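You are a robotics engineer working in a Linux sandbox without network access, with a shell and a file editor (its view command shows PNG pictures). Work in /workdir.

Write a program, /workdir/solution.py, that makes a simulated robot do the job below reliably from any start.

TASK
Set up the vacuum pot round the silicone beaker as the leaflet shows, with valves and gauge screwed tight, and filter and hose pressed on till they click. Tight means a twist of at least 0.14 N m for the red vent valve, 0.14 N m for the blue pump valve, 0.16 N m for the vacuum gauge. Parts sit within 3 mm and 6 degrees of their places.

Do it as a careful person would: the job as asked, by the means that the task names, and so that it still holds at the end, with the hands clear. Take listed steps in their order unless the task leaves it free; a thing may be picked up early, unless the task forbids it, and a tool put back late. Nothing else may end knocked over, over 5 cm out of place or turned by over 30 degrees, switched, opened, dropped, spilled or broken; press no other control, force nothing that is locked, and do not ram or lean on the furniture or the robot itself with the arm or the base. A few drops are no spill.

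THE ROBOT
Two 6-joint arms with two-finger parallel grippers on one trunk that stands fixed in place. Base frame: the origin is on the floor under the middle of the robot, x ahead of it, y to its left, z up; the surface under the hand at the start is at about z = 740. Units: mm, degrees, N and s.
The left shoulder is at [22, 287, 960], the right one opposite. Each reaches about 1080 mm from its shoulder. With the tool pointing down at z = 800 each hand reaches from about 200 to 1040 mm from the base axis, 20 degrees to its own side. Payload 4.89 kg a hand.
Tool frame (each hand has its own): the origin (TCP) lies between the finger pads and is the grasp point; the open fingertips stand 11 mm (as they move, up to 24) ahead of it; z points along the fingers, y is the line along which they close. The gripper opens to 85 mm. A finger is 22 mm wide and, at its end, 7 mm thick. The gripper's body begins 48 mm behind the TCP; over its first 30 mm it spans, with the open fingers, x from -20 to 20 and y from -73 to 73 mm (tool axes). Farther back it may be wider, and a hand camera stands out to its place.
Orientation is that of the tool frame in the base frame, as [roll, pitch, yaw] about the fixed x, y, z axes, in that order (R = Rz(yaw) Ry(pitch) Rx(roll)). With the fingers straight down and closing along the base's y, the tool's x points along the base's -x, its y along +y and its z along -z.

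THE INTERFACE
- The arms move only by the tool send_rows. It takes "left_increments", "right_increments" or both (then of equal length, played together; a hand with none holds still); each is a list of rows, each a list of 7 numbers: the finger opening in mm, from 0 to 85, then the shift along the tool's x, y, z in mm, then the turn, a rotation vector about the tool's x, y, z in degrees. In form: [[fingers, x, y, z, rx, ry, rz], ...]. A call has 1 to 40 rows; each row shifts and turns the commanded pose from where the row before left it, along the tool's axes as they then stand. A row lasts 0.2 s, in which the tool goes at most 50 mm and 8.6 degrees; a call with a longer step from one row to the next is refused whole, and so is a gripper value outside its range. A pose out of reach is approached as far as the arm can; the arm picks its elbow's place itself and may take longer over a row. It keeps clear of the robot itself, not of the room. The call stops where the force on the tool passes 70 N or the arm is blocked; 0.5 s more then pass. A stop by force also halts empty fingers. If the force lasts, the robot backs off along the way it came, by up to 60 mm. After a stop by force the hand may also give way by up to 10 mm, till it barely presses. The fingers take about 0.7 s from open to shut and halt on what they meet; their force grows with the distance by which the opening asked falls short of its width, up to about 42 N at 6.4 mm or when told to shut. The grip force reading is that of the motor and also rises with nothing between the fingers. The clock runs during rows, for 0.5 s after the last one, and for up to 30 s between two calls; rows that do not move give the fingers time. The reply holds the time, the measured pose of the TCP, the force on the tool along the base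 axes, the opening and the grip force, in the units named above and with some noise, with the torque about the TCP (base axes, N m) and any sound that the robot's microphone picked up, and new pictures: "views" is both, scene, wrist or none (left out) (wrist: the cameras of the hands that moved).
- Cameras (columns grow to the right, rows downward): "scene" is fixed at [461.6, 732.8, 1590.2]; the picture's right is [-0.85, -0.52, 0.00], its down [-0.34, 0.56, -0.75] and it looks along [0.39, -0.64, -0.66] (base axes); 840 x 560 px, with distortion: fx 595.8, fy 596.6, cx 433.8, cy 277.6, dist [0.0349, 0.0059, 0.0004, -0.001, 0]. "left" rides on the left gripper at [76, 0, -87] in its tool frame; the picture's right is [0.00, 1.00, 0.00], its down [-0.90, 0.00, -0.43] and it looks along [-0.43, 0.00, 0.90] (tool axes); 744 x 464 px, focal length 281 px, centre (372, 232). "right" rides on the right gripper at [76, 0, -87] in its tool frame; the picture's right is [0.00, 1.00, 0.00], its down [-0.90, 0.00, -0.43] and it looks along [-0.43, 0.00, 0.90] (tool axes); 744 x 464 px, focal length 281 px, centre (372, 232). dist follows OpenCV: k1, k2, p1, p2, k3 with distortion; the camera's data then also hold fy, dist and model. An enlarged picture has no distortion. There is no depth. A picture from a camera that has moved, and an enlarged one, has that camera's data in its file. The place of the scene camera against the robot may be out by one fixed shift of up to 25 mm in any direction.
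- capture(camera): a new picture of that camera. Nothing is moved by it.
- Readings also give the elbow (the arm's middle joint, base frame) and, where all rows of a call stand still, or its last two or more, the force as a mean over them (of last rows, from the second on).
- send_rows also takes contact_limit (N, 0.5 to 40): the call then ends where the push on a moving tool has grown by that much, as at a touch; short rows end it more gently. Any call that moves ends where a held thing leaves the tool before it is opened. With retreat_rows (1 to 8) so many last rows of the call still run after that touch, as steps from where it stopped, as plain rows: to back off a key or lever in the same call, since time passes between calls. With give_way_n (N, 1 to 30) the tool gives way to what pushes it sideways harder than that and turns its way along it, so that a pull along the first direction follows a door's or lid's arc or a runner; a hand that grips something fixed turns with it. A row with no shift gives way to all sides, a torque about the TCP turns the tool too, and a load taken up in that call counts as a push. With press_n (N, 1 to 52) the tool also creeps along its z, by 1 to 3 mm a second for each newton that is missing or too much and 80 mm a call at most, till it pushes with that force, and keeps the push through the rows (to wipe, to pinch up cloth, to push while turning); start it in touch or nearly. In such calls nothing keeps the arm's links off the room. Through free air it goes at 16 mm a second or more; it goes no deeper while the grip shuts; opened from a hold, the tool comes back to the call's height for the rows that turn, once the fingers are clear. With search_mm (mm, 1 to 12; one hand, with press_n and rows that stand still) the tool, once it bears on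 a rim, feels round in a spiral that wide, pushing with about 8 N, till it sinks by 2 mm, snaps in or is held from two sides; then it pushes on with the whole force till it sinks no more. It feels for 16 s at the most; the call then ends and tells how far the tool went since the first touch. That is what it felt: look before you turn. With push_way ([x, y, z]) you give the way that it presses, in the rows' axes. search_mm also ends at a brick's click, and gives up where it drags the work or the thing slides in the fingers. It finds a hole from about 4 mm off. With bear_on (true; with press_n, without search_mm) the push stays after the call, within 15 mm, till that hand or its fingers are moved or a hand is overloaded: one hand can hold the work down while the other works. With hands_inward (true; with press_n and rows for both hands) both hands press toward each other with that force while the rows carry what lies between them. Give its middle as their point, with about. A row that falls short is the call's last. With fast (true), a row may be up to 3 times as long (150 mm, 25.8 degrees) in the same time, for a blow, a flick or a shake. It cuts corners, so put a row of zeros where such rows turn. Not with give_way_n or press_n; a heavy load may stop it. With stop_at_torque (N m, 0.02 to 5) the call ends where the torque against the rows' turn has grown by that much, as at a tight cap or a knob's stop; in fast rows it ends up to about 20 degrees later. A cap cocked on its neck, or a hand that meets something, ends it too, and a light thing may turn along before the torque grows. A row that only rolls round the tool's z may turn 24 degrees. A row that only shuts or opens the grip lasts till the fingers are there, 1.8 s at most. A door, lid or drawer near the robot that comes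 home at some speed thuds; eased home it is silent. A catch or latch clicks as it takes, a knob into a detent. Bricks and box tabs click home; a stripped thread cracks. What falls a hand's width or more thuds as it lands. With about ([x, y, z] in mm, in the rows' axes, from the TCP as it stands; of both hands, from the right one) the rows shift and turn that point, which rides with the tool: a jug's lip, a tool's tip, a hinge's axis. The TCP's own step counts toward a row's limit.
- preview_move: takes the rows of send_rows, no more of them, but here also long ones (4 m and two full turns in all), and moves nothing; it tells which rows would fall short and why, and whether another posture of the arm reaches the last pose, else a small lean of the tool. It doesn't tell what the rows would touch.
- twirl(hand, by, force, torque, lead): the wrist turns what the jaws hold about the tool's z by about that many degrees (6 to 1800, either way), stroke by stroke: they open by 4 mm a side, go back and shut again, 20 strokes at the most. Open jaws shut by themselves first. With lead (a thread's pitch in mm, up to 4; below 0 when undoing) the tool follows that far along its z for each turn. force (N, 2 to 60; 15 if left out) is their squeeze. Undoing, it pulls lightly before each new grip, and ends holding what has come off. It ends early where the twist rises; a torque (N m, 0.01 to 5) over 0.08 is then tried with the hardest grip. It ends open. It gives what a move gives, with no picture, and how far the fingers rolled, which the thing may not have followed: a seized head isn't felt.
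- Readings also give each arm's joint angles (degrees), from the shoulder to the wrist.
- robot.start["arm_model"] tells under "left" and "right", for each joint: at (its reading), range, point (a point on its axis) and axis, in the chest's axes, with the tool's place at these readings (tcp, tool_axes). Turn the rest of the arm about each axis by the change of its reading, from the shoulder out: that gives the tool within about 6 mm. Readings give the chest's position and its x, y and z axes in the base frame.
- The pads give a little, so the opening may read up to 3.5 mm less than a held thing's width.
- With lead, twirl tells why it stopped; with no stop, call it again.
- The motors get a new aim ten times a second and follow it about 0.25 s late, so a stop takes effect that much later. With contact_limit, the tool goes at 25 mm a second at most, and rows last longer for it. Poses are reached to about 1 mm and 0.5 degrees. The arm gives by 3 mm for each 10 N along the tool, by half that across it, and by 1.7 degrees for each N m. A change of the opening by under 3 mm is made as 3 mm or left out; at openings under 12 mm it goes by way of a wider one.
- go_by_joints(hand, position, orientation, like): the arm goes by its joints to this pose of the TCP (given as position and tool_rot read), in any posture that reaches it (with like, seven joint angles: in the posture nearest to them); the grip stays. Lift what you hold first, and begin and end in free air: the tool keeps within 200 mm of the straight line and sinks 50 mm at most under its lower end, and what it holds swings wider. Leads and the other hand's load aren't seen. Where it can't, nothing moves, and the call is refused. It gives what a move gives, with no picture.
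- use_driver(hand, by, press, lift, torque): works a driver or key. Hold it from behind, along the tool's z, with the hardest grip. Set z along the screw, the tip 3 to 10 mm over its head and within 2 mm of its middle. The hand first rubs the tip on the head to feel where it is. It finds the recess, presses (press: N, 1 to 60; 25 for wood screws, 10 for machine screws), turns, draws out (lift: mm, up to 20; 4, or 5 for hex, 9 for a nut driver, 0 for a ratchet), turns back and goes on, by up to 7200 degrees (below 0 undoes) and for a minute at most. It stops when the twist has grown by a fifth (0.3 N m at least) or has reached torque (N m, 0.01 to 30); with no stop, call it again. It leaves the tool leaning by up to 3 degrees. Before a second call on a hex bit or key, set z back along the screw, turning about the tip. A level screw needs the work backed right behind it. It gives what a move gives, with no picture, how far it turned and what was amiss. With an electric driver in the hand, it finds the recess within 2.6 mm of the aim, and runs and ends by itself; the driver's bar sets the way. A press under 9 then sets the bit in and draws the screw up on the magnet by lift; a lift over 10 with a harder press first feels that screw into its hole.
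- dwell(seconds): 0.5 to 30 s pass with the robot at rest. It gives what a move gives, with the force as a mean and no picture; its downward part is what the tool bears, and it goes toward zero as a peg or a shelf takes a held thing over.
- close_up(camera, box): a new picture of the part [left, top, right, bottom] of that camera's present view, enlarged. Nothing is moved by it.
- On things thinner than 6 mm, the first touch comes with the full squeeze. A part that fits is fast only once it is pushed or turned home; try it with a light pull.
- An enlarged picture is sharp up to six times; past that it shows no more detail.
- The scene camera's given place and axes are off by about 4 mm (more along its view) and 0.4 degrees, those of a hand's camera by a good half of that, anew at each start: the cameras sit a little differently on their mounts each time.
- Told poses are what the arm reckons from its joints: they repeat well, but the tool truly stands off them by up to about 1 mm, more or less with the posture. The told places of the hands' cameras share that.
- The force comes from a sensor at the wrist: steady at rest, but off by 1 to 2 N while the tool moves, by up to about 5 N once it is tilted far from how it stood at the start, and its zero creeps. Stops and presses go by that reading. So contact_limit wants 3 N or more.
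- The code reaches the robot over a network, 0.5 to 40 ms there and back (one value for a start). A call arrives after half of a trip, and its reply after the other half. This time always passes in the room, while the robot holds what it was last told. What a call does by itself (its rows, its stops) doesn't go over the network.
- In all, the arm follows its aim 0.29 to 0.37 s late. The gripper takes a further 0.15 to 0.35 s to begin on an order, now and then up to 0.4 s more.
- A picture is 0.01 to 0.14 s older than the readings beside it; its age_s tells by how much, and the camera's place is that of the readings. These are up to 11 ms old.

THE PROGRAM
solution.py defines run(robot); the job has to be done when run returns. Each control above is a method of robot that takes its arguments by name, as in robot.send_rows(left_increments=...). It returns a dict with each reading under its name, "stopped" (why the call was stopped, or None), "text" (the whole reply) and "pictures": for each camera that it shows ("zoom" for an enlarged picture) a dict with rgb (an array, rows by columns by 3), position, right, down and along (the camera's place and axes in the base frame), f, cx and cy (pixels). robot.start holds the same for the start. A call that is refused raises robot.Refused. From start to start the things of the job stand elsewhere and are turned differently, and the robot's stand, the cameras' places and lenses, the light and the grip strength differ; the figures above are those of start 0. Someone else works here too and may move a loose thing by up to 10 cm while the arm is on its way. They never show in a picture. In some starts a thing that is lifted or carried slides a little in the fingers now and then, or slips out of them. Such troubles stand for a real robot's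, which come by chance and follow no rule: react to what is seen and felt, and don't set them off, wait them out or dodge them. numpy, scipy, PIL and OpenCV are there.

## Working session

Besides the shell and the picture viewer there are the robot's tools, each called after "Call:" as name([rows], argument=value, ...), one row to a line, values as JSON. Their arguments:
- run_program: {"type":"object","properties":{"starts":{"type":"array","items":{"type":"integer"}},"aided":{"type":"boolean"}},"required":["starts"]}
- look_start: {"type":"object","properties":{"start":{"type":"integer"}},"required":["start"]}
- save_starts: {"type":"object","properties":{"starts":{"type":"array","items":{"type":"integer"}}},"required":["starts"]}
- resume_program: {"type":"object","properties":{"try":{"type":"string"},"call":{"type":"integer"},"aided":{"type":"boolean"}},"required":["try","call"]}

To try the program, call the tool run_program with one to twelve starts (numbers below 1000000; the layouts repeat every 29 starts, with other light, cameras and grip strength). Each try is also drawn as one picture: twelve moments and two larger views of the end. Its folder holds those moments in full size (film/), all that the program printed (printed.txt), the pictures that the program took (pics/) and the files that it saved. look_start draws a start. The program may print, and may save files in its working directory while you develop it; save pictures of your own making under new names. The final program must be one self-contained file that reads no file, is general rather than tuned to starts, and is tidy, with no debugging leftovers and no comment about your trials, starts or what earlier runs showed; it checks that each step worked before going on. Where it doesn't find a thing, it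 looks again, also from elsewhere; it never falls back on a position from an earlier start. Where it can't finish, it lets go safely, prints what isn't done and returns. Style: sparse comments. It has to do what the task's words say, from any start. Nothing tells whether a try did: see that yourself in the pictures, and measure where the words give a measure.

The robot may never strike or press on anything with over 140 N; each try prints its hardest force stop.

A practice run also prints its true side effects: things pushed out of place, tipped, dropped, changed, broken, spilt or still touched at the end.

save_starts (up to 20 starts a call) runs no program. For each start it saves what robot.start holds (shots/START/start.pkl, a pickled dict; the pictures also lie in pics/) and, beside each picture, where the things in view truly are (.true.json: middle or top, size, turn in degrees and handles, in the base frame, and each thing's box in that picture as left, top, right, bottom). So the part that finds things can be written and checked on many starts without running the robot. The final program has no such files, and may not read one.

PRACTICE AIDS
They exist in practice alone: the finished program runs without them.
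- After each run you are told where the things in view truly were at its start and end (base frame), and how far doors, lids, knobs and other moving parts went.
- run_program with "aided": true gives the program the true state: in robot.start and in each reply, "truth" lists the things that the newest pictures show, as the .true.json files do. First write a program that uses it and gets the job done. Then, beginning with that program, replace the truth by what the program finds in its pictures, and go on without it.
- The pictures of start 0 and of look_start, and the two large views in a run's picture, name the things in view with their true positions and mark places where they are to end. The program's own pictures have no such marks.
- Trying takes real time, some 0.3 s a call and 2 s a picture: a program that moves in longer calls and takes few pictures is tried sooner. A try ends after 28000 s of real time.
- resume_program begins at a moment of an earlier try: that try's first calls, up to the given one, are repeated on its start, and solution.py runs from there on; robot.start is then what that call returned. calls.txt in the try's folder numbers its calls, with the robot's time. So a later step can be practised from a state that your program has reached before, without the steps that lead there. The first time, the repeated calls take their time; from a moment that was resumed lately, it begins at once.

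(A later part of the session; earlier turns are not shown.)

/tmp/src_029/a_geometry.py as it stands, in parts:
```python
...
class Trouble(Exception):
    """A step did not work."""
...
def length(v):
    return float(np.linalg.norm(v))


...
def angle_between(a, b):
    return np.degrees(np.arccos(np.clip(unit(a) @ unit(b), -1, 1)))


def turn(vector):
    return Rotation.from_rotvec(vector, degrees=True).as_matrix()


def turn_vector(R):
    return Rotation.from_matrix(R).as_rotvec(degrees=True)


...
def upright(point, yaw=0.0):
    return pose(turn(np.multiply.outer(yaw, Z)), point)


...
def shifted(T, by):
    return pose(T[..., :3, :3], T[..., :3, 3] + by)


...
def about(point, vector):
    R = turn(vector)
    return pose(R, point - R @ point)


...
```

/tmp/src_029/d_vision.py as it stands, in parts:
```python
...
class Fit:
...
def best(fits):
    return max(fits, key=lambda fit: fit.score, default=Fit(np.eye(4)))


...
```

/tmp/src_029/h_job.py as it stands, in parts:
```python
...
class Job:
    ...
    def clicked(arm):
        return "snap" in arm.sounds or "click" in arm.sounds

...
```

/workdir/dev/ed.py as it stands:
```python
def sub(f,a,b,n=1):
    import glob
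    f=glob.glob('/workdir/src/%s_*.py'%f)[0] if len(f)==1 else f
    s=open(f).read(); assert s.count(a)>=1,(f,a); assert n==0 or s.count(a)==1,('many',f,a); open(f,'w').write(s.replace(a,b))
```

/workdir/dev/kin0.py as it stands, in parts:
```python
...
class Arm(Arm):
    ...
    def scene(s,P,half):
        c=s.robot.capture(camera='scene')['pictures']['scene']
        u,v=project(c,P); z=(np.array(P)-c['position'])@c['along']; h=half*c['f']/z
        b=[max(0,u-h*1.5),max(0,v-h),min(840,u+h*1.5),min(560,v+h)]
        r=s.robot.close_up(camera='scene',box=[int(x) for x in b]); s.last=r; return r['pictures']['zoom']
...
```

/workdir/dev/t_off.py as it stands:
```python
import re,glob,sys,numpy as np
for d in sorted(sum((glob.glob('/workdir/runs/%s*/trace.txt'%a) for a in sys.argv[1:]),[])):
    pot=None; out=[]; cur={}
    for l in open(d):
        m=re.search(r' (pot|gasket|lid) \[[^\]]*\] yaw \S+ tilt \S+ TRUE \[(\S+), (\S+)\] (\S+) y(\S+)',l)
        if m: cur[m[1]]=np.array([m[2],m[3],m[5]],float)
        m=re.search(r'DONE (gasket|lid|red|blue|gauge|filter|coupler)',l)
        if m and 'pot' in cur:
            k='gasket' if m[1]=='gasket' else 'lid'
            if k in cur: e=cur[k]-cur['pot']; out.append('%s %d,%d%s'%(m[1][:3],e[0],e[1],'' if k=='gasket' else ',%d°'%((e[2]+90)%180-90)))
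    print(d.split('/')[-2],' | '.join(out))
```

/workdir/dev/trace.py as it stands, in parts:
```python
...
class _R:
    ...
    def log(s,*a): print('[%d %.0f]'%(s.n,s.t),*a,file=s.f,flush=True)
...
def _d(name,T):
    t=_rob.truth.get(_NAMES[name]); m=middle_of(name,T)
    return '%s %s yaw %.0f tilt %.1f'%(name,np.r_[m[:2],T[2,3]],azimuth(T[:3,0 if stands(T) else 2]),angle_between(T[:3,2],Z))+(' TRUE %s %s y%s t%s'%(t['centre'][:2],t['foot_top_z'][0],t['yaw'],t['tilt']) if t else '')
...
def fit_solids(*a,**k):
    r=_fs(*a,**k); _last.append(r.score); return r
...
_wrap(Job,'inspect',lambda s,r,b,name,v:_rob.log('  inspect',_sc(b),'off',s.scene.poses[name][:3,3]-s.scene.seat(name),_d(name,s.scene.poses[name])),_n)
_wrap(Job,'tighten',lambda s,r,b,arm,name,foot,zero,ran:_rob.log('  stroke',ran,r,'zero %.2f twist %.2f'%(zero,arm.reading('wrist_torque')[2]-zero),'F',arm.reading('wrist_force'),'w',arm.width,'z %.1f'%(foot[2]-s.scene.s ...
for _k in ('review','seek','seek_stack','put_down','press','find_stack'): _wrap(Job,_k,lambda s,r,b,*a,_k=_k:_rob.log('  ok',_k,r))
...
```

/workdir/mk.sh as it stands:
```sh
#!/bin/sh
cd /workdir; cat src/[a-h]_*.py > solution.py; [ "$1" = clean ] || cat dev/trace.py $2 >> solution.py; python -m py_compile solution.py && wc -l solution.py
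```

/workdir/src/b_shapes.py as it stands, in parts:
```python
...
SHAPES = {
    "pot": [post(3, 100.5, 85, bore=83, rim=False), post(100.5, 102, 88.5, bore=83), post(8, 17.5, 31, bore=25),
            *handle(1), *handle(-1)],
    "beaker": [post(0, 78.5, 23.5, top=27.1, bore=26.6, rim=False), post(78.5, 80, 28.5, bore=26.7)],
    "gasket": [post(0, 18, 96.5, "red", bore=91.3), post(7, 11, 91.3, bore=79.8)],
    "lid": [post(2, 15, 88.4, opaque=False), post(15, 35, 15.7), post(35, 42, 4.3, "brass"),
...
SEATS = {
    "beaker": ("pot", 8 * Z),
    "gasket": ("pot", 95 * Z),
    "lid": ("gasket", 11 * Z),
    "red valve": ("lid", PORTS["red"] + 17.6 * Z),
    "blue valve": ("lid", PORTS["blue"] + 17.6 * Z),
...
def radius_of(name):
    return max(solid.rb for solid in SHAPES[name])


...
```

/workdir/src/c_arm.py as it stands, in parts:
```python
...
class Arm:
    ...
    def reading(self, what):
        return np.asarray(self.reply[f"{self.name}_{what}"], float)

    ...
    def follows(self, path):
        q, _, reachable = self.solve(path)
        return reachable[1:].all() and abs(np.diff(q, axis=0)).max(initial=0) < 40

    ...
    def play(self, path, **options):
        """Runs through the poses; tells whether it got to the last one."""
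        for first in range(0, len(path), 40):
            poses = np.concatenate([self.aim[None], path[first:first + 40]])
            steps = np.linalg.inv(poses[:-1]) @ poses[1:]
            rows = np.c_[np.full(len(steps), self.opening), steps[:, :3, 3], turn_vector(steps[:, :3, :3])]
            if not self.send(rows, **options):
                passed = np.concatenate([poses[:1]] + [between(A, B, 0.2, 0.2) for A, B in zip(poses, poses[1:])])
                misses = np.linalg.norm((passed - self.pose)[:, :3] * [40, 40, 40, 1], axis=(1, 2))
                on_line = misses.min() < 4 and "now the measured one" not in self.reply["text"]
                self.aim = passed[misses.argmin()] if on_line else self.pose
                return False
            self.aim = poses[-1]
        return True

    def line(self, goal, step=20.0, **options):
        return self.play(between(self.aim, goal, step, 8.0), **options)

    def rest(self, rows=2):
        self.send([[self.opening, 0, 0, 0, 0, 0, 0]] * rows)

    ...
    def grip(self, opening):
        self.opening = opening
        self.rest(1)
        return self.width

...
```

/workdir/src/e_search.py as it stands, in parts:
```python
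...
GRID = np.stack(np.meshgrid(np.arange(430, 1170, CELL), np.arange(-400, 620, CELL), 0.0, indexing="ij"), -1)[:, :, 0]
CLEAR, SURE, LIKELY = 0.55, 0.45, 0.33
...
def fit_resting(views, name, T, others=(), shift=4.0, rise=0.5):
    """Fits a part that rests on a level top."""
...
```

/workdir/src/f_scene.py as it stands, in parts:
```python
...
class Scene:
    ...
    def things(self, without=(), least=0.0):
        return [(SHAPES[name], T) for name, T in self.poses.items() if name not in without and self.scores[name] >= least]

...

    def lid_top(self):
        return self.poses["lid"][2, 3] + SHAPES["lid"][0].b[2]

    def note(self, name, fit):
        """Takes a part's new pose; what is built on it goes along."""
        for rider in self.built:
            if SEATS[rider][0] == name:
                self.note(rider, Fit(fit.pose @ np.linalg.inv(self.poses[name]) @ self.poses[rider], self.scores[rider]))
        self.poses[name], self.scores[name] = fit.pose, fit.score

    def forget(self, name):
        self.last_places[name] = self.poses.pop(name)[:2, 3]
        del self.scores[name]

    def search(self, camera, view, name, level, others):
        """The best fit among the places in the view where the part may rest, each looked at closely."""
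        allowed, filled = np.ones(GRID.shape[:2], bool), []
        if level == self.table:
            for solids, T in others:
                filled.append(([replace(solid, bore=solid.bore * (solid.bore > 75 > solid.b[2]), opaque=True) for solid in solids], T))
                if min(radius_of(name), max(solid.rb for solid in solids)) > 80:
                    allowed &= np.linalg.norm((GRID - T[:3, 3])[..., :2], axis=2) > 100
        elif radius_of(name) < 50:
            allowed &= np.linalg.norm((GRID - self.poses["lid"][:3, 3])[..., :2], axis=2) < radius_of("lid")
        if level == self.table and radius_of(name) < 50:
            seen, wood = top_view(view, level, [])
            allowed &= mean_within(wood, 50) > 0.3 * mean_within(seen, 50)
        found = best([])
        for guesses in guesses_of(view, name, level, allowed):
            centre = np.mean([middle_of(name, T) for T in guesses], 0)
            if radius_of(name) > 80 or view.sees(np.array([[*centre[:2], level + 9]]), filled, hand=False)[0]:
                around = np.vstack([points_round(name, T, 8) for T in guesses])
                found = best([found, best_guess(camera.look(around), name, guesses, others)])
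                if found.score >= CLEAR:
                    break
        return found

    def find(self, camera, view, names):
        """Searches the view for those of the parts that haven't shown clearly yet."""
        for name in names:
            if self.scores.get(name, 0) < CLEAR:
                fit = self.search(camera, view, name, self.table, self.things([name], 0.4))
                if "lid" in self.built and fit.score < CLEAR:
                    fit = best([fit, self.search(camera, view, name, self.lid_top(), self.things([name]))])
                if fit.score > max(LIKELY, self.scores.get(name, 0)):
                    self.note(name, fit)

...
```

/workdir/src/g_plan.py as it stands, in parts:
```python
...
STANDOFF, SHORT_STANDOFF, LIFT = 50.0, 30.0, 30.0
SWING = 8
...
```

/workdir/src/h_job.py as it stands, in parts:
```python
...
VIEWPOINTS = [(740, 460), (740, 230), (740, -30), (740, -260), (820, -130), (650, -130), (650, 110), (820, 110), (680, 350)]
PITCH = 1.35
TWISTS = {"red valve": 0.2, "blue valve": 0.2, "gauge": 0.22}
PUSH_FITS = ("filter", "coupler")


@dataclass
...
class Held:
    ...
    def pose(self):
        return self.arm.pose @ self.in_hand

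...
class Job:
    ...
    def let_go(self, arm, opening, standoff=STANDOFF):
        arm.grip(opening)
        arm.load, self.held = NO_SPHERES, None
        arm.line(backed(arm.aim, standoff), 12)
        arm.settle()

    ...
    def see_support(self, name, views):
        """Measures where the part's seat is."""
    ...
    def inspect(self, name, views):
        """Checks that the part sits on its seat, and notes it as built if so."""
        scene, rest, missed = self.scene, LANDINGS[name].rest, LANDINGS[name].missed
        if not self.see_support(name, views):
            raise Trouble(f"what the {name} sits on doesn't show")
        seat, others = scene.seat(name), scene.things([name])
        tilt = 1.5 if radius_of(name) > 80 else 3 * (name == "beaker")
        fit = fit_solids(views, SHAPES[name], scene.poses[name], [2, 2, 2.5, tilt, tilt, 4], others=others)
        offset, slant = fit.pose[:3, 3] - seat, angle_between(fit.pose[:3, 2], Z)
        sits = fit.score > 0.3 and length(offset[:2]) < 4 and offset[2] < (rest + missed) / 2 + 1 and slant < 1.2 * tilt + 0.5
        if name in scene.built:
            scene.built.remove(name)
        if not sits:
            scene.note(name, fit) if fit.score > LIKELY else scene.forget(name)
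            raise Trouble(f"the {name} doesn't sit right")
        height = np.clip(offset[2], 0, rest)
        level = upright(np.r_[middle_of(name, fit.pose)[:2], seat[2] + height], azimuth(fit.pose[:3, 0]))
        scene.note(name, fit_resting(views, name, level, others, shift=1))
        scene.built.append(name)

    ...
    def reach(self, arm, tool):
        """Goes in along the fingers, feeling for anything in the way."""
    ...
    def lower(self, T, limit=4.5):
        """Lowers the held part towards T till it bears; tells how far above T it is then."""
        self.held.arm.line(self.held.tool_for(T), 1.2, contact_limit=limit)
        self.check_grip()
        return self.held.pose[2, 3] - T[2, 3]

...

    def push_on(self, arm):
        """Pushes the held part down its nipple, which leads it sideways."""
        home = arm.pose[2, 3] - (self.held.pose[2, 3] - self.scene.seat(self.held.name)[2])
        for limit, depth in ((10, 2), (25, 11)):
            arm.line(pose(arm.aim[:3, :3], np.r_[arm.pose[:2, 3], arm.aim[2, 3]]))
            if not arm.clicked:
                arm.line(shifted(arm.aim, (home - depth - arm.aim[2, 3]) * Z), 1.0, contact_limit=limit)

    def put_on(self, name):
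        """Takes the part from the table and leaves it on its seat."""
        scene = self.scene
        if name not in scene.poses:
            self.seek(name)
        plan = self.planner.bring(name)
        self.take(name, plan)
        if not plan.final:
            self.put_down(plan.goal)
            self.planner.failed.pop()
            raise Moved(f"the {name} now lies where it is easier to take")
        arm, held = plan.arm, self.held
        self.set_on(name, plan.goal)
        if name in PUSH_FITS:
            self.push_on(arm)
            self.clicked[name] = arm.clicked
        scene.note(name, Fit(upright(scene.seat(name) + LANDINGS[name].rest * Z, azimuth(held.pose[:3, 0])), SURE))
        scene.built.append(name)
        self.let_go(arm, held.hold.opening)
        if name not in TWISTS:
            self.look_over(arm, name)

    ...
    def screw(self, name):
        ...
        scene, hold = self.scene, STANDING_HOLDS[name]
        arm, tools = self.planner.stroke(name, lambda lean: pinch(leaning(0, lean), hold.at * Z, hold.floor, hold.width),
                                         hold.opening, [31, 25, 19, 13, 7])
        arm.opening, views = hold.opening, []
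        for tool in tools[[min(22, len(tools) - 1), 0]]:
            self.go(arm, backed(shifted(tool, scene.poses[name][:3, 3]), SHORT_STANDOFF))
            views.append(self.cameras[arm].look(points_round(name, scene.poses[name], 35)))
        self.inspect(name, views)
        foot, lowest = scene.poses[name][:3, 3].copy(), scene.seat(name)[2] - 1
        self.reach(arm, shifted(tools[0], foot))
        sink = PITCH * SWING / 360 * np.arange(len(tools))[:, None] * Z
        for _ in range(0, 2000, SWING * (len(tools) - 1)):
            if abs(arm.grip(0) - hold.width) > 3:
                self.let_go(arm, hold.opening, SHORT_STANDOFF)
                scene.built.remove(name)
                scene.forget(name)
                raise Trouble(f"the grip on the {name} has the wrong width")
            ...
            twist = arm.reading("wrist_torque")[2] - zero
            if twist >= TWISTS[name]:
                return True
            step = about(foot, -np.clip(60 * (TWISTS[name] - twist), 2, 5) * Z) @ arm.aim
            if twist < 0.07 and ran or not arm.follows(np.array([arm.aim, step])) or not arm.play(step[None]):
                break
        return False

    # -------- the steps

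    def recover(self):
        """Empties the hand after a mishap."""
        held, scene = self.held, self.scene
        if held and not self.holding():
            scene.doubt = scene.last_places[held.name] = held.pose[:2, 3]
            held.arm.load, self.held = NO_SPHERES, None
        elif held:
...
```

```bash
cd /workdir && cp -r src /tmp/src_032 && python - <<'EOF'
import sys; sys.path.insert(0,'dev')
from ed import sub
sub('c','''            poses = np.concatenate([self.aim[None], path[first:first + 40]])
            steps = np.linalg.inv(poses[:-1]) @ poses[1:]
            rows = np.c_[np.full(len(steps), self.opening), steps[:, :3, 3], turn_vector(steps[:, :3, :3])]
''','''            poses, rows = [self.aim], []
            for T in path[first:first + 40]:
                step = np.linalg.inv(poses[-1]) @ T
                shift, swing = step[:3, 3].round(1), turn_vector(step[:3, :3]).round(2)  # as the robot takes them
                poses.append(poses[-1] @ pose(turn(swing), shift))
                rows.append([self.opening, *shift, *swing])
''')
sub('h','''PITCH = 1.35
''','''PITCH, FREE_TURN = 1.35, 950  # the thread runs free for at least this many degrees
''')
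old=open('src/h_job.py').read()
a=old.index("        foot, lowest = scene.poses[name][:3, 3].copy()"); b=old.index("    # -------- the steps")
new='''        foot, span = scene.poses[name][:3, 3], SWING * (len(tools) - 1)
        tools = shifted(tools, foot)
        self.reach(arm, tools[0])
        for turned in range(0, 2000, span):
            if abs(arm.grip(0) - hold.width) > 3:
                self.let_go(arm, hold.opening, SHORT_STANDOFF)
                scene.built.remove(name)
                scene.forget(name)
                raise Trouble(f"the grip on the {name} has the wrong width")
            angles = np.array([a for a in range(0, span + 1, 2) if a % SWING == 0 or turned + a > FREE_TURN])
            if self.tighten(arm, name, foot, angles):
                scene.poses[name] = upright(np.r_[foot[:2], scene.seat(name)[2]])
                return self.let_go(arm, hold.opening, SHORT_STANDOFF)
            arm.grip(hold.opening)
            reached = np.linalg.norm((tools - arm.aim)[:, :3, :3], axis=(1, 2)).argmin()
            rolls = angle_between(tools[0, :3, 2], -Z) < 1
            arm.play(np.concatenate([tools[reached:0:-2 if rolls else -1], tools[:1]]))
        self.let_go(arm, hold.opening, SHORT_STANDOFF)
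        raise Trouble(f"the {name} doesn't get tight")

    def tighten(self, arm, name, foot, angles):
        """One stroke, bearing down so that the lid stays put; tells whether the twist has reached its aim."""
        arm.rest()
        zero = arm.reading("wrist_torque")[2]
        stroke = upright(foot - np.outer(1.2 + PITCH * angles / 360, Z), -angles) @ shifted(arm.aim, -foot)
        ran = arm.play(stroke, stop_at_torque=0.08)
        if not ran:
            arm.line(shifted(arm.aim, -2 * Z))
        for count in range(12):
            arm.rest()
            twist = arm.reading("wrist_torque")[2] - zero
            if twist >= TWISTS[name]:
                return True
            step = about(foot, -np.clip(25 * (TWISTS[name] - twist), 1.5, 4) * Z) @ arm.aim
            if twist < 0.07 and (ran or count > 3) or not arm.follows(np.array([arm.aim, step])) or not arm.play(step[None]):
                break
        return False

'''
open('src/h_job.py','w').write(old[:a]+new+old[b:])
sub('h','''        if not self.see_support(name, views):
            raise Trouble(f"what the {name} sits on doesn't show")
        seat, others = scene.seat(name), scene.things([name])
        tilt = 1.5 if radius_of(name) > 80 else 3 * (name == "beaker")
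        fit = fit_solids(views, SHAPES[name], scene.poses[name], [2, 2, 2.5, tilt, tilt, 4], others=others)
        offset, slant = fit.pose[:3, 3] - seat, angle_between(fit.pose[:3, 2], Z)
        sits = fit.score > 0.3 and length(offset[:2]) < 4 and offset[2] < (rest + missed) / 2 + 1 and slant < 1.2 * tilt + 0.5
''','''        if name != "gasket" and not self.see_support(name, views):
            raise Trouble(f"what the {name} sits on doesn't show")
        seat, others = scene.seat(name), scene.things([name])
        fit = fit_resting(views, name, scene.poses[name], others, shift=2, rise=2.5)
        offset = fit.pose[:3, 3] - seat
        sits = fit.score > 0.3 and length(offset[:2]) < (6 if radius_of(name) > 80 else 4) and offset[2] < (rest + missed) / 2 + 1
''')
sub('h','''    def push_on(self, arm):''','''    def centre_lid(self, arm):
        """Feels the play of lid and gasket on the pot both ways, and leaves both in the middle."""
        middle = shifted(arm.pose, 1.8 * Z)
        for axis in (X, Y):
            ends = []
            for side in (1, -1):
                arm.line(middle, 2)
                arm.line(shifted(middle, 10 * side * axis), 0.6, contact_limit=3.5)
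                ends.append((arm.pose - middle)[:3, 3] @ axis)
            middle = shifted(middle, np.mean(ends) * axis)
        arm.line(shifted(middle, LID_PLAY * Y), 1)
        arm.rest()
        arm.line(middle, 1)
        self.lower(shifted(middle @ self.held.in_hand, -5 * Z))

    def push_on(self, arm):''')
sub('h','''            self.clicked[name] = arm.clicked
        scene.note(name, Fit(upright(scene.seat''','''            self.clicked[name] = arm.clicked
        elif name == "lid":
            self.centre_lid(arm)
        scene.note(name, Fit(upright(scene.seat''')
sub('h','''PUSH_FITS = ("filter", "coupler")
''','''PUSH_FITS = ("filter", "coupler")
LID_PLAY = 2.7
''')
sub('f','''                fit = self.search(camera, view, name, self.table, self.things([name], 0.4))
                if "lid" in self.built and fit.score < CLEAR:
                    fit = best([fit, self.search(camera, view, name, self.lid_top(), self.things([name]))])
''','''                fit = best([])
                for level in self.levels(name):
                    if fit.score < CLEAR:
                        fit = best([fit, self.search(camera, view, name, level, self.things([name], 0.4))])
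''')
sub('f','''    def lid_top(self):
        return self.poses["lid"][2, 3] + SHAPES["lid"][0].b[2]
''','''    def levels(self, name):
        """The heights at which the part may rest: the table's and, once it has been moved, the lid's and its seat's."""
        yield self.table
        if name in self.last_places and name in SEATS and SEATS[name][0] in ("pot", *self.built):
            if "lid" in self.built:
                yield self.poses["lid"][2, 3] + SHAPES["lid"][0].b[2]
            yield self.seat(name)[2]
''')
sub('f','''        elif radius_of(name) < 50:
            allowed &= np.linalg.norm((GRID - self.poses["lid"][:3, 3])[..., :2], axis=2) < radius_of("lid")
''','''        elif level in self.levels(name):
            allowed &= np.linalg.norm((GRID - self.poses["pot"][:3, 3])[..., :2], axis=2) < radius_of("pot")
''')
sub('dev/trace.py',"lambda s,r,b,arm,name,foot,zero,ran:_rob.log('  stroke',ran,r,'zero %.2f twist %.2f'%(zero,arm.reading('wrist_torque')[2]-zero),'F',arm.reading('wrist_force'),'w',arm.width,'z %.1f'%(foot[2]-s.scene.seat(name)[2]))",
 "lambda s,r,b,arm,name,foot,angles:_rob.log('  stroke',_rob.n-b<5,r,'calls',_rob.n-b,'twist %.2f'%arm.reading('wrist_torque')[2],'F',arm.reading('wrist_force'),'w',arm.width,_d('lid',s.scene.poses['lid']).split('TRUE')[1]),lambda *a:_rob.n")
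EOF
grep -n "lid_top" src/*; ./mk.sh
```

```text
1899 solution.py
```

Call:
run_program(starts=[96,87,100,90], aided=true)

```text
start 96: the program ran to its end; ended at 1233 s after 525 calls; force stops 0; side effects: none; picture: runs/036_start96/film.png
truly, at the start (base frame, mm): vacuum pot middle [775.0, 30.0, 929.0], turned -90.0 degrees; silicone beaker middle [641.0, -236.0, 918.0], turned 56.0 degrees; rubber gasket middle [935.0, 277.0, 887.0], turned -87.0 degrees; acrylic lid middle [688.0, 327.0, 899.0], turned 116.0 degrees; red vent valve middle [786.0, -186.0, 891.0], turned -151.0 degrees; blue pump valve middle [654.0, -43.0, 891.0], turned -99.0 degrees; vacuum gauge middle [716.0, -134.0, 897.0], turned -67.0 degrees; air filter middle [775.0, -117.0, 887.0], turned 101.0 degrees; blue hose coupler middle [753.0, -252.0, 887.0], turned 61.0 degrees; gauge block middle [855.0, -170.0, 885.0], turned -90.0 degrees; long mould wall middle [806.0, -430.0, 777.0], turned 0.0 degrees
truly, at the end (base frame, mm): vacuum pot middle [775.0, 30.0, 929.0], turned -90.0 degrees; silicone beaker middle [776.0, 31.0, 926.0], turned 56.0 degrees; rubber gasket middle [777.0, 30.0, 982.0], turned -86.0 degrees; acrylic lid middle [778.0, 30.0, 1005.0], turned -91.0 degrees; red vent valve middle [779.0, 90.0, 1029.0], turned -172.0 degrees; blue pump valve middle [778.0, -30.0, 1029.0], turned -132.0 degrees; vacuum gauge middle [778.0, 30.0, 1038.0], turned -69.0 degrees; air filter middle [779.0, 90.0, 1059.0], turned 153.0 degrees; blue hose coupler middle [781.0, -34.0, 1059.0], turned -144.0 degrees
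blue valve: the blue valve now lies where it is easier to take
filter: the filter now lies where it is easier to take
filter: the filter is gone from its place
filter: no clear way for the right arm
filter: the filter now lies where it is easier to take
coupler: the coupler now lies where it is easier to take

start 87: the program ran to its end; ended at 1045 s after 502 calls; force stops 0; side effects: none; picture: runs/036_start87/film.png
truly, at the start (base frame, mm): vacuum pot middle [787.0, 30.0, 929.0], turned -93.0 degrees; silicone beaker middle [634.0, 115.0, 918.0], turned 71.0 degrees; rubber gasket middle [940.0, 270.0, 887.0], turned -90.0 degrees; acrylic lid middle [713.0, 384.0, 899.0], turned -22.0 degrees; red vent valve middle [940.0, -144.0, 891.0], turned 129.0 degrees; blue pump valve middle [616.0, -77.0, 891.0], turned -62.0 degrees; vacuum gauge middle [893.0, -247.0, 897.0], turned 138.0 degrees; air filter middle [719.0, -234.0, 887.0], turned 106.0 degrees; blue hose coupler middle [766.0, -228.0, 886.0], turned 166.0 degrees; gauge block middle [855.0, -170.0, 885.0], turned -90.0 degrees
truly, at the end (base frame, mm): vacuum pot middle [787.0, 30.0, 929.0], turned -93.0 degrees; silicone beaker middle [788.0, 30.0, 926.0], turned 71.0 degrees; rubber gasket middle [789.0, 31.0, 982.0], turned -91.0 degrees; acrylic lid middle [789.0, 30.0, 1005.0], turned -92.0 degrees; red vent valve middle [790.0, 90.0, 1029.0], turned -162.0 degrees; blue pump valve middle [787.0, -30.0, 1029.0], turned -162.0 degrees; vacuum gauge middle [789.0, 30.0, 1038.0], turned 148.0 degrees; air filter middle [790.0, 90.0, 1059.0], turned 89.0 degrees; blue hose coupler middle [792.0, -29.0, 1059.0], turned -85.0 degrees
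red valve: the red valve now lies where it is easier to take
filter: something is in the fingers' way
filter: the filter now lies where it is easier to take
filter: the filter is gone from its place

start 100: the program ran to its end; ended at 631 s after 325 calls; force stops 0; side effects: none; picture: runs/036_start100/film.png
truly, at the start (base frame, mm): vacuum pot middle [724.0, 61.0, 929.0], turned -89.0 degrees; silicone beaker middle [630.0, -121.0, 918.0], turned -165.0 degrees; rubber gasket middle [876.0, 363.0, 887.0], turned -83.0 degrees; acrylic lid middle [649.0, 302.0, 899.0], turned 87.0 degrees; red vent valve middle [724.0, -183.0, 891.0], turned -43.0 degrees; blue pump valve middle [568.0, 148.0, 891.0], turned 22.0 degrees; vacuum gauge middle [923.0, -190.0, 897.0], turned 137.0 degrees; air filter middle [559.0, -186.0, 887.0], turned -20.0 degrees; blue hose coupler middle [618.0, -199.0, 888.0], turned -21.0 degrees
truly, at the end (base frame, mm): vacuum pot middle [724.0, 61.0, 929.0], turned -89.0 degrees; silicone beaker middle [725.0, 60.0, 926.0], turned -165.0 degrees; rubber gasket middle [724.0, 62.0, 982.0], turned -85.0 degrees; acrylic lid middle [723.0, 62.0, 1005.0], turned -90.0 degrees; red vent valve middle [724.0, 122.0, 1029.0], turned -96.0 degrees; blue pump valve middle [723.0, 2.0, 1029.0], turned 83.0 degrees; vacuum gauge middle [904.0, -164.0, 901.0], turned 60.0 degrees; air filter middle [559.0, -186.0, 887.0], turned -20.0 degrees; blue hose coupler middle [618.0, -199.0, 888.0], turned -21.0 degrees
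gauge: the right arm stopped: stopped in row 7 (right hand): the held thing left the tool; the commanded pose is now the measured one
gauge: the grip on the gauge has the wrong width
gauge: no way to take the gauge
gauge: no way to take the gauge
gauge: no way to take the gauge
gauge: no way to take the gauge
gauge: no way to take the gauge
Stopped, as no way to take the gauge. Not done: gauge, filter, coupler.

start 90: the program ran to its end; ended at 606 s after 294 calls; force stops 0; side effects: none; picture: runs/036_start90/film.png
truly, at the start (base frame, mm): vacuum pot middle [735.0, 8.0, 929.0], turned -166.0 degrees; silicone beaker middle [652.0, -176.0, 918.0], turned -173.0 degrees; rubber gasket middle [935.0, 290.0, 887.0], turned -87.0 degrees; acrylic lid middle [705.0, 304.0, 899.0], turned 1.0 degrees; red vent valve middle [648.0, -256.0, 891.0], turned 167.0 degrees; blue pump valve middle [1023.0, -75.0, 891.0], turned 129.0 degrees; vacuum gauge middle [751.0, -224.0, 897.0], turned 124.0 degrees; air filter middle [891.0, -252.0, 887.0], turned 157.0 degrees; blue hose coupler middle [921.0, -196.0, 887.0], turned 114.0 degrees; gauge block middle [855.0, -170.0, 885.0], turned -90.0 degrees
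truly, at the end (base frame, mm): vacuum pot middle [735.0, 8.0, 929.0], turned -166.0 degrees; silicone beaker middle [736.0, 8.0, 926.0], turned -173.0 degrees; rubber gasket middle [736.0, 8.0, 982.0], turned -84.0 degrees; acrylic lid middle [737.0, 9.0, 1005.0], turned 14.0 degrees; red vent valve middle [679.0, -5.0, 1029.0], turned -173.0 degrees; blue pump valve middle [795.0, 24.0, 1029.0], turned -62.0 degrees; vacuum gauge middle [751.0, -224.0, 897.0], turned 124.0 degrees; air filter middle [891.0, -252.0, 887.0], turned 157.0 degrees; blue hose coupler middle [921.0, -196.0, 887.0], turned 114.0 degrees
blue valve: the blue valve now lies where it is easier to take
Stopped, as row 1 steps farther than a row can; nothing moved. Not done: blue valve, gauge, filter, coupler.
```

```bash
cd /workdir && python dev/t_off.py 036; for s in 96 87 100 90; do echo == $s; n=$(grep "lower" runs/036_start$s/trace.txt | awk -F'[][ ]' '{print $2}' | tr '\n' ' '); grep -A8 "PLAN lid" runs/036_start$s/trace.txt | grep lower | cut -c1-100; c=$(grep -A12 "PLAN lid" runs/036_start$s/trace.txt | grep lower | head -1 | sed 's/^\[\([0-9]*\).*/\1/'); awk -v c=$c '$1>=c && $1<=c+13' runs/036_start$s/rows.txt | sed 's/  */ /g; s/ T \[.*//; s/| \(\[[^]]*\]\) \[[^]]*\]/\1/' | cut -c1-120; done
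```

```text
036_start100 gas 0,2 | lid 0,1,-1° | red 0,1,-1° | blu 0,1,-1°
036_start87 gas 0,-1 | lid 2,0,2° | red 3,0,2° | blu 2,1,2° | gau 2,1,2° | fil 2,1,2° | cou 2,1,2°
036_start90 gas 0,0 | lid 1,0,-1° | red 1,-1,-1°
036_start96 gas 0,-1 | lid 2,-1,0° | red 2,0,0° | blu 2,0,-1° | gau 2,0,-1° | fil 2,0,-1° | cou 2,0,-1°
== 96
[114 194]   lower [-0.5  0.1 -1.9] F [-0.1 -0.3 -0.3]
[126 213]   lower [ 0.7  0.3 -2.2] F [-0.6 -0.2  0.3]
114 l 14 g0 [-0.5 -0.1 16. 0. 0. 0. ] [ 775.8 27.8 1024.8] F [ 0.5 -0.4 -4.7]
115 l 1 g0 [ 0.2 -0.5 -1.9 -0.1 -0.1 -0.1] [ 776.1 28.1 1026. ] F [ 0.2 0. -5.1]
116 l 17 g0 [ 0.1 10. 0.1 0. 0. 0. ] [ 779.4 28. 1026.9] F [-1.1 -0.4 -5.2]
117 l 2 g0 [ 0. -3.5 0. 0. 0. 0. ] [ 775.8 28.4 1027.3] F [ 0.4 0.2 -5. ]
118 l 17 g0 [ 0. -10. 0. 0. 0. 0.] [ 774.6 28.5 1026.9] F [ 0.8 0.4 -4.9]
119 l 2 g0 [0. 2.4 0. 0. 0. 0. ] [ 776.9 28.3 1026.1] F [ 0.3 0.2 -5. ]
120 l 17 g0 [10. -0.1 0.3 0. 0. 0. ] [ 776.8 31.2 1026.9] F [-0.6 -1.7 -3.4]
121 l 2 g0 [-3.5 0. -0.1 0. 0. 0. ] [ 777.3 28. 1026.2] F [-0.2 0.9 -4. ]
122 l 17 g0 [-10. 0. -0.2 0. 0. 0. ] [ 777.2 25.2 1027. ] F [-0.1 1.9 -3.8]
123 l 6 g0 [ 5.6 -0.1 0.2 0. 0. 0. ] [ 777. 30. 1026.7] F [ 0.5 -1. -4.6]
124 l 2 g0 [0. 0. 0. 0. 0. 0.] [ 776.9 30. 1026.5] F [ 0.7 -1.1 -4.5]
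125 l 3 g0 [-2.7 0.1 0. 0. 0. 0. ] [ 777.4 28.1 1026.6] F [ 0.5 0.2 -4.5]
126 l 5 g0 [-0.1 -0.1 5. 0. 0. 0. ] [ 777. 28. 1024.5] F [-0.1 0. -4.2]
127 l 1 g50 [0. 0. 0. 0. 0. 0.] [ 777.1 28. 1024.5] F [0.3 0.1 0.6]
== 87
[121 182]   lower [-0.3 -0.8  0.5] F [-0.1 -1.1  1.3]
[133 203]   lower [1.9 0.6 0.1] F [-0.1 -0.2 -0.3]
121 l 14 g0 [-0.1 0. 16. 0. 0. 0. ] [ 787.7 29. 1026.8] F [ 0.6 -1. -4.4]
122 l 1 g0 [-0.6 -0.2 -1.8 0. -0.2 0.1] [ 788.1 29.1 1027.4] F [ 0.9 -0.9 -5.4]
123 l 17 g0 [ 0.1 10. 0. 0. 0. 0. ] [ 792.2 28.8 1028.3] F [-1.4 0.1 -5. ]
124 l 3 g0 [ 0. -4.4 0. 0. 0. 0. ] [ 787.9 28.1 1028.2] F [ 0.3 0.1 -6.3]
125 l 17 g0 [ 0. -10. 0. 0. 0. 0.] [ 785.5 28.1 1027.8] F [ 0.5 0.3 -5.9]
126 l 2 g0 [0. 3.4 0. 0. 0. 0. ] [ 789. 28. 1027.6] F [-0.1 -0.5 -5. ]
127 l 17 g0 [10. -0.1 0. 0. 0. 0. ] [ 789.3 34.1 1028.6] F [-0.3 -1.2 -3.7]
128 l 3 g0 [-5. 0. 0. 0. 0. 0.] [ 789.3 29.4 1028. ] F [ 0.4 -0.6 -6.5]
129 l 17 g0 [-10. 0.1 0. 0. 0. 0. ] [ 789.8 26.2 1028. ] F [-0.6 0.8 -6. ]
130 l 7 g0 [6.6 0. 0. 0. 0. 0. ] [ 789.4 33.4 1027.9] F [ 0.4 -0.4 -5.5]
131 l 2 g0 [0. 0. 0. 0. 0. 0.] [ 789.6 33.2 1027.7] F [ 0.9 -0.3 -5.6]
132 l 3 g0 [-2.7 0. 0. 0. 0. 0. ] [ 789.2 30.7 1028.1] F [ 0.3 -0.6 -6.2]
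133 l 5 g0 [0. 0. 5. 0. 0. 0.] [ 789.7 30.7 1026.4] F [ 0.2 -0.8 -6.5]
134 l 1 g50 [0. 0. 0. 0. 0. 0.] [ 789. 30. 1026.6] F [ 0.1 0.1 -1. ]
== 100
[115 192]   lower [-0.  -0.5 -0.3] F [-0.1  0.4  0.6]
[127 211]   lower [-0.7 -1.1 -0.6] F [-0.2  0.5  0.3]
115 l 14 g0 [-0.2 0. 16. 0. 0. 0. ] [ 724.6 60.7 1029.5] F [ 0.5 -0.1 -3.9]
116 l 1 g0 [-0.5 -0.1 -1.7 -0.1 0.1 0.1] [ 724.8 60.7 1030.7] F [ 0.3 -0.3 -5. ]
117 l 17 g0 [ 0. 10. 0. 0. 0. 0.] [ 726.6 60.6 1031.2] F [-1.1 0. -5. ]
118 l 2 g0 [ 0. -2.1 0. 0. 0. 0. ] [ 724.5 60.6 1030.4] F [ 0.8 -0.2 -4.8]
119 l 17 g0 [ 0. -10. 0. 0. 0. 0.] [ 721.5 60.4 1031.1] F [ 1.2 0.6 -3.3]
120 l 2 g0 [0. 2.5 0. 0. 0. 0. ] [ 724. 60.1 1031. ] F [ 0.2 0.5 -5. ]
121 l 17 g0 [10. 0. 0.1 0. 0. 0. ] [ 724.3 62.3 1031.1] F [ 0.1 -0.4 -5.2]
122 l 1 g0 [-1.6 0. 0. 0. 0. 0. ] [ 724.2 60.9 1031.4] F [ 0.1 0.1 -5.1]
123 l 17 g0 [-10. 0. -0.2 0. 0. 0. ] [ 724.4 57.2 1031.7] F [ 0.1 0.4 -4.7]
124 l 6 g0 [5.2 0. 0.1 0. 0. 0. ] [ 723.9 61.8 1031.8] F [ 0.6 -1.8 -3.2]
125 l 2 g0 [0. 0. 0. 0. 0. 0.] [ 723.8 62.1 1031.7] F [ 0.3 -1.5 -3.6]
126 l 3 g0 [-2.7 0. 0. 0. 0. 0. ] [ 723.7 60.2 1030.8] F [ 0.3 -0.1 -5.1]
127 l 5 g0 [-0.1 0. 5. 0. 0. 0. ] [ 723.9 60.1 1029.2] F [ 0.1 0.4 -4.8]
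128 l 1 g50 [0. 0. 0. 0. 0. 0.] [ 723.9 60.2 1029.2] F [ 0.1 -0.1 0.6]
== 90
[113 183]   lower [-0.4 -0.3  3. ] F [0.4 0.2 0. ]
[125 203]   lower [1.  0.2 3. ] F [-0.6  0.   0.5]
113 l 14 g0 [-0.2 0. 16. 0. 0. 0. ] [ 735.7 7.8 1027.5] F [ 0.5 0.2 -4.5]
114 l 1 g0 [ 0.4 -0.2 -1.8 -0. 0. -0.1] [ 736. 8. 1028.7] F [-0.2 0.1 -4.6]
115 l 17 g0 [-9.7 -2.2 -0.1 0. 0. 0. ] [ 739.4 7.5 1029.7] F [-1.9 0.3 -3.3]
116 l 2 g0 [3.6 0.8 0. 0. 0. 0. ] [ 736.1 7.2 1028.8] F [ 0.6 0.1 -4.6]
117 l 17 g0 [9.7 2.3 0.1 0. 0. 0. ] [ 734.3 7.6 1029.2] F [ 1. -0.4 -2.7]
118 l 2 g0 [-2.5 -0.6 0. 0. 0. 0. ] [ 736.3 7.6 1028.9] F [-0.1 0.1 -4.7]
119 l 17 g0 [-2.3 9.8 0. 0. 0. 0. ] [ 736.9 10.8 1029.3] F [ 0.3 -1.4 -4. ]
120 l 2 g0 [ 0.7 -2.9 0. 0. 0. 0. ] [ 736.8 8.1 1029.2] F [-0.3 0.5 -4.8]
121 l 17 g0 [ 2.2 -9.7 0. 0. 0. 0. ] [ 736.8 5.5 1029.3] F [ 0.2 1.6 -5.4]
122 l 6 g0 [-1.2 5.1 0. 0. 0. 0. ] [ 737.5 10.4 1029.8] F [-0.2 -1. -4.1]
123 l 2 g0 [0. 0. 0. 0. 0. 0.] [ 737.5 10.3 1029.7] F [-0.2 -1. -3.7]
124 l 3 g0 [ 0.6 -2.6 0. 0. 0. 0. ] [ 737. 8.2 1029. ] F [ 0.4 0. -4.5]
125 l 5 g0 [0. 0. 5. 0. 0. 0.] [ 737.1 8.3 1027.5] F [-0.2 0. -4. ]
126 l 1 g50 [0. 0. 0. 0. 0. 0.] [ 737.1 8.3 1027.5] F [-0.4 -0.1 1. ]
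```

```bash
cd /workdir && grep -h "stroke \|STROKE" runs/036_start96/trace.txt runs/036_start87/trace.txt | sed 's/  */ /g' | cut -c1-130; tail -12 runs/036_start90/rows.txt | sed 's/  */ /g'; tail -12 runs/036_start90/trace.txt | cut -c1-200
```

```text
[158 283] STROKE red valve left 31 lean 0 tw 120 hi
[172 327] stroke True False calls 3 twist 0.02 F [-2.5 -2.7 3.1] w 26.9 [777.0, 30.0] 984.0 y-91.0 t0
[178 344] stroke True False calls 3 twist 0.04 F [-1.3 -2.5 3.4] w 26.9 [777.0, 30.0] 984.0 y-91.0 t0
[184 361] stroke True False calls 3 twist -0.01 F [0.5 0. 2.8] w 26.9 [777.0, 30.0] 984.0 y-91.0 t0
[190 382] stroke True False calls 3 twist 0.02 F [-1.4 -1.1 2.9] w 26.9 [777.0, 30.0] 984.0 y-91.0 t0
[206 413] stroke False True calls 13 twist 0.22 F [0.2 0.7 3.8] w 26.9 [777.0, 30.0] 984.0 y-91.0 t0
[254 538] STROKE blue valve right 31 lean 0 tw 120 hi
[267 574] stroke True False calls 3 twist 0.06 F [-0.2 2.2 3.8] w 26.9 [777.0, 30.0] 984.0 y-91.0 t0
[273 592] stroke True False calls 3 twist 0.04 F [-0.6 2.3 2.6] w 26.9 [777.0, 30.0] 984.0 y-91.0 t0
[279 608] stroke True False calls 3 twist 0.04 F [ 0.6 -0.1 3.3] w 26.9 [777.0, 30.0] 984.0 y-91.0 t0
[285 625] stroke True False calls 3 twist 0.02 F [ 0.5 -0.1 2.8] w 26.9 [777.0, 30.0] 984.0 y-91.0 t0
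[305 658] stroke False True calls 17 twist 0.19 F [0.8 0.4 5.1] w 26.9 [777.0, 30.0] 984.0 y-91.0 t0
[329 706] STROKE gauge left 31 lean 0 tw 128 hi
[342 745] stroke True False calls 3 twist 0.04 F [ 0.4 -3.8 4.3] w 46.4 [777.0, 30.0] 984.0 y-91.0 t0
[348 766] stroke True False calls 3 twist 0.02 F [-2.9 -2.7 2.7] w 46.4 [777.0, 31.0] 984.0 y-91.0 t0
[354 788] stroke True False calls 3 twist 0.04 F [-2.4 0.6 1.5] w 46.8 [777.0, 31.0] 984.0 y-91.0 t0
[360 811] stroke True False calls 3 twist 0.05 F [ 0.3 -0.8 3.2] w 46.4 [777.0, 31.0] 984.0 y-92.0 t0
[376 845] stroke False True calls 13 twist 0.24 F [ 1. -1. 4.] w 46.4 [777.0, 31.0] 984.0 y-92.0 t0
[517 1210] STROKE coupler right 1 lean 12 tw 160 hi
[179 306] STROKE red valve left 31 lean 0 tw 120 hi
[192 341] stroke True False calls 3 twist 0.03 F [-3.4 -3.2 2.3] w 26.8 [789.0, 31.0] 984.0 y-91.0 t0
[198 360] stroke True False calls 3 twist -0.01 F [-0.1 0.3 3.7] w 26.8 [789.0, 31.0] 984.0 y-91.0 t0
[204 375] stroke True False calls 3 twist 0.04 F [0.9 0.4 3. ] w 26.8 [789.0, 31.0] 984.0 y-91.0 t0
[210 394] stroke True False calls 3 twist 0.04 F [ 0.5 -0.2 2. ] w 26.8 [789.0, 31.0] 984.0 y-91.0 t0
[230 427] stroke False True calls 17 twist 0.19 F [ 0.3 -0.9 3.9] w 26.8 [789.0, 31.0] 984.0 y-91.0 t0
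[257 481] STROKE blue valve right 31 lean 0 tw 120 hi
[270 519] stroke True False calls 3 twist -0.01 F [-0.2 0.3 4.2] w 26.8 [789.0, 31.0] 984.0 y-91.0 t0
[276 536] stroke True False calls 3 twist 0.04 F [0.7 0.3 2.6] w 26.8 [789.0, 31.0] 984.0 y-91.0 t0
[282 555] stroke True False calls 3 twist 0.03 F [0.6 0. 3.4] w 26.8 [790.0, 31.0] 984.0 y-91.0 t0
[288 571] stroke True False calls 3 twist 0.03 F [1. 0. 2.6] w 26.8 [790.0, 31.0] 984.0 y-91.0 t0
[312 608] stroke False True calls 21 twist 0.25 F [1.6 0.8 3.4] w 26.8 [790.0, 31.0] 984.0 y-91.0 t0
[336 654] STROKE gauge left 31 lean 0 tw 120 hi
[349 693] stroke True False calls 3 twist 0.03 F [5.1 1.4 4.3] w 46.8 [789.0, 31.0] 984.0 y-92.0 t0
[355 713] stroke True False calls 3 twist 0.03 F [1.3 3.1 4.3] w 46.8 [789.0, 31.0] 984.0 y-92.0 t0
[361 732] stroke True False calls 3 twist 0.03 F [4.3 0.9 2.9] w 46.0 [789.0, 30.0] 984.0 y-92.0 t0
[367 753] stroke True False calls 3 twist 0.04 F [2.5 1.9 4.5] w 46.8 [789.0, 30.0] 984.0 y-92.0 t0
[387 788] stroke False True calls 17 twist 0.24 F [-0.3 -0.1 4. ] w 46.8 [789.0, 30.0] 984.0 y-92.0 t0
[494 1014] STROKE coupler right 1 lean 12 tw 160 hi
282 l 1 g0 [0. 0. 0. 0. 0. 3.2] | [ 795.4 24. 1042.3] [179.9 0. 5.7] F [ 0.8 -0.2 3.9] T [-0.03, 0.03, 0.03] w 26.4 29.0
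283 l 2 g0 [0. 0. 0. 0. 0. 0.] | [ 795.4 24. 1042.3] [179.9 0. 5.7] F [ 1.1 -0.3 3.7] T [-0.02, 0.08, 0.03] w 26.4 28.9
284 l 1 g0 [0. 0. 0. 0. 0. 3.2] | [ 795.4 24. 1042.3] [179.9 0. 2.5] F [ 0.6 -0.4 3.8] T [0.0, 0.02, 0.03] w 26.4 28.7
285 l 2 g0 [0. 0. 0. 0. 0. 0.] | [ 795.4 24. 1042.3] [179.9 0. 2.5] F [ 0.7 -0.4 3.8] T [-0.02, 0.03, 0.03] w 26.4 29.0
286 l 1 g0 [0. 0. 0. 0. 0. 3.2] | [ 795.4 24. 1042.3] [179.9 0. -0.7] F [ 0.8 -0.1 3.5] T [-0.06, 0.04, 0.04] w 26.4 28.5
287 l 2 g0 [0. 0. 0. 0. 0. 0.] | [ 795.4 24. 1042.3] [179.9 0. -0.7] F [ 0.8 -0.2 3.5] T [-0.04, 0.03, 0.03] w 26.4 29.0
288 l 1 g0 [0. 0. 0. 0. 0. 3.2] | [ 795.4 24. 1042.3] [179.9 0. -4. ] F [ 0.7 -0.3 3.9] T [-0.04, 0.0, 0.03] w 26.4 28.7
289 l 2 g0 [0. 0. 0. 0. 0. 0.] | [ 795.4 24. 1042.3] [179.9 0. -4. ] F [ 0.9 -0.4 3.8] T [-0.03, 0.02, 0.02] w 26.4 28.7
290 l 1 g42 [0. 0. 0. 0. 0. 0.] | [ 795.3 24.1 1041.2] [179.9 0. -4. ] F [-0.2 0.2 0.7] T [-0.04, -0.01, 0.0] w 42.5 0.1
291 l 40 g42 [-180.3 -12.2 -155.7 50.7 23.4 -251.1] | [ 566.1 523.2 1193.4] [-179.8 -23.5 -106.2] F [-0.7 -0.5 0.3] T [0.09, -0.1, 0.02] w 42.5 0.1
292 l 3 g42 [ 4.3 -26.5 -2.8 6.6 1.5 -14.8] | [ 597.7 519.5 1198. ] [-179.9 -25. -89.9] F [-0.3 -1. 0.4] T [0.12, -0.03, 0.02] w 42.5 0.2
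293 l 2 g42 [0. 0. 0. 0. 0. 0.] | [ 597.6 519.5 1197.9] [-179.9 -25.1 -89.9] F [-0.5 -0.4 0.4] T [0.05, -0.05, 0.02] w 42.5 0.1
[243 461]   lower [0.6 2.9 9.6] F [ 0.3 -0.5  1.2]
[245 465]   lower [ 0.2 -0.1  6. ] F [-0.2 -0.7  1.6]
[248 470] STROKE blue valve left 31 lean 0 tw 72 hi
[250 477]     drift [ 2.6 -1.2 -1.6] [ 0.1 -0.2  0.4]
[256 501]   support True 0.59 0.64 by [-0.9  1.5  0.2] seat [ 795.5   22.1 1001.8] lid [737.3   7.7 984.2] yaw 14 tilt 0.0 TRUE [736.0, 7.0] 984.0 y13.0 t0
[256 501]   inspect 0.59 0.64 0.42 0.42 off [0.4 1.4 0.5] blue valve [ 795.9   23.6 1002.2] yaw 166 tilt 0.0 TRUE [795.0, 21.0] 1006.0 y-167.0 t0
[261 518]   stroke True False calls 3 twist 0.03 F [-6.   1.6  3.9] w 26.7  [737.0, 9.0] 984.0 y14.0 t0
[267 538]   stroke True False calls 3 twist 0.04 F [-2.6  1.8  4.2] w 26.7  [737.0, 9.0] 984.0 y14.0 t0
[273 554]   stroke True False calls 3 twist 0.05 F [2.5 1.6 3.3] w 26.7  [737.0, 9.0] 984.0 y14.0 t0
[289 587]   stroke False False calls 13 twist 0.02 F [ 0.9 -0.4  3.8] w 26.4  [737.0, 9.0] 984.0 y14.0 t0
[293 606]     drift [-2.4 -0.5 -2.1] [-0.1 -0.1  0.1]
[293 606] END cpu 91
```

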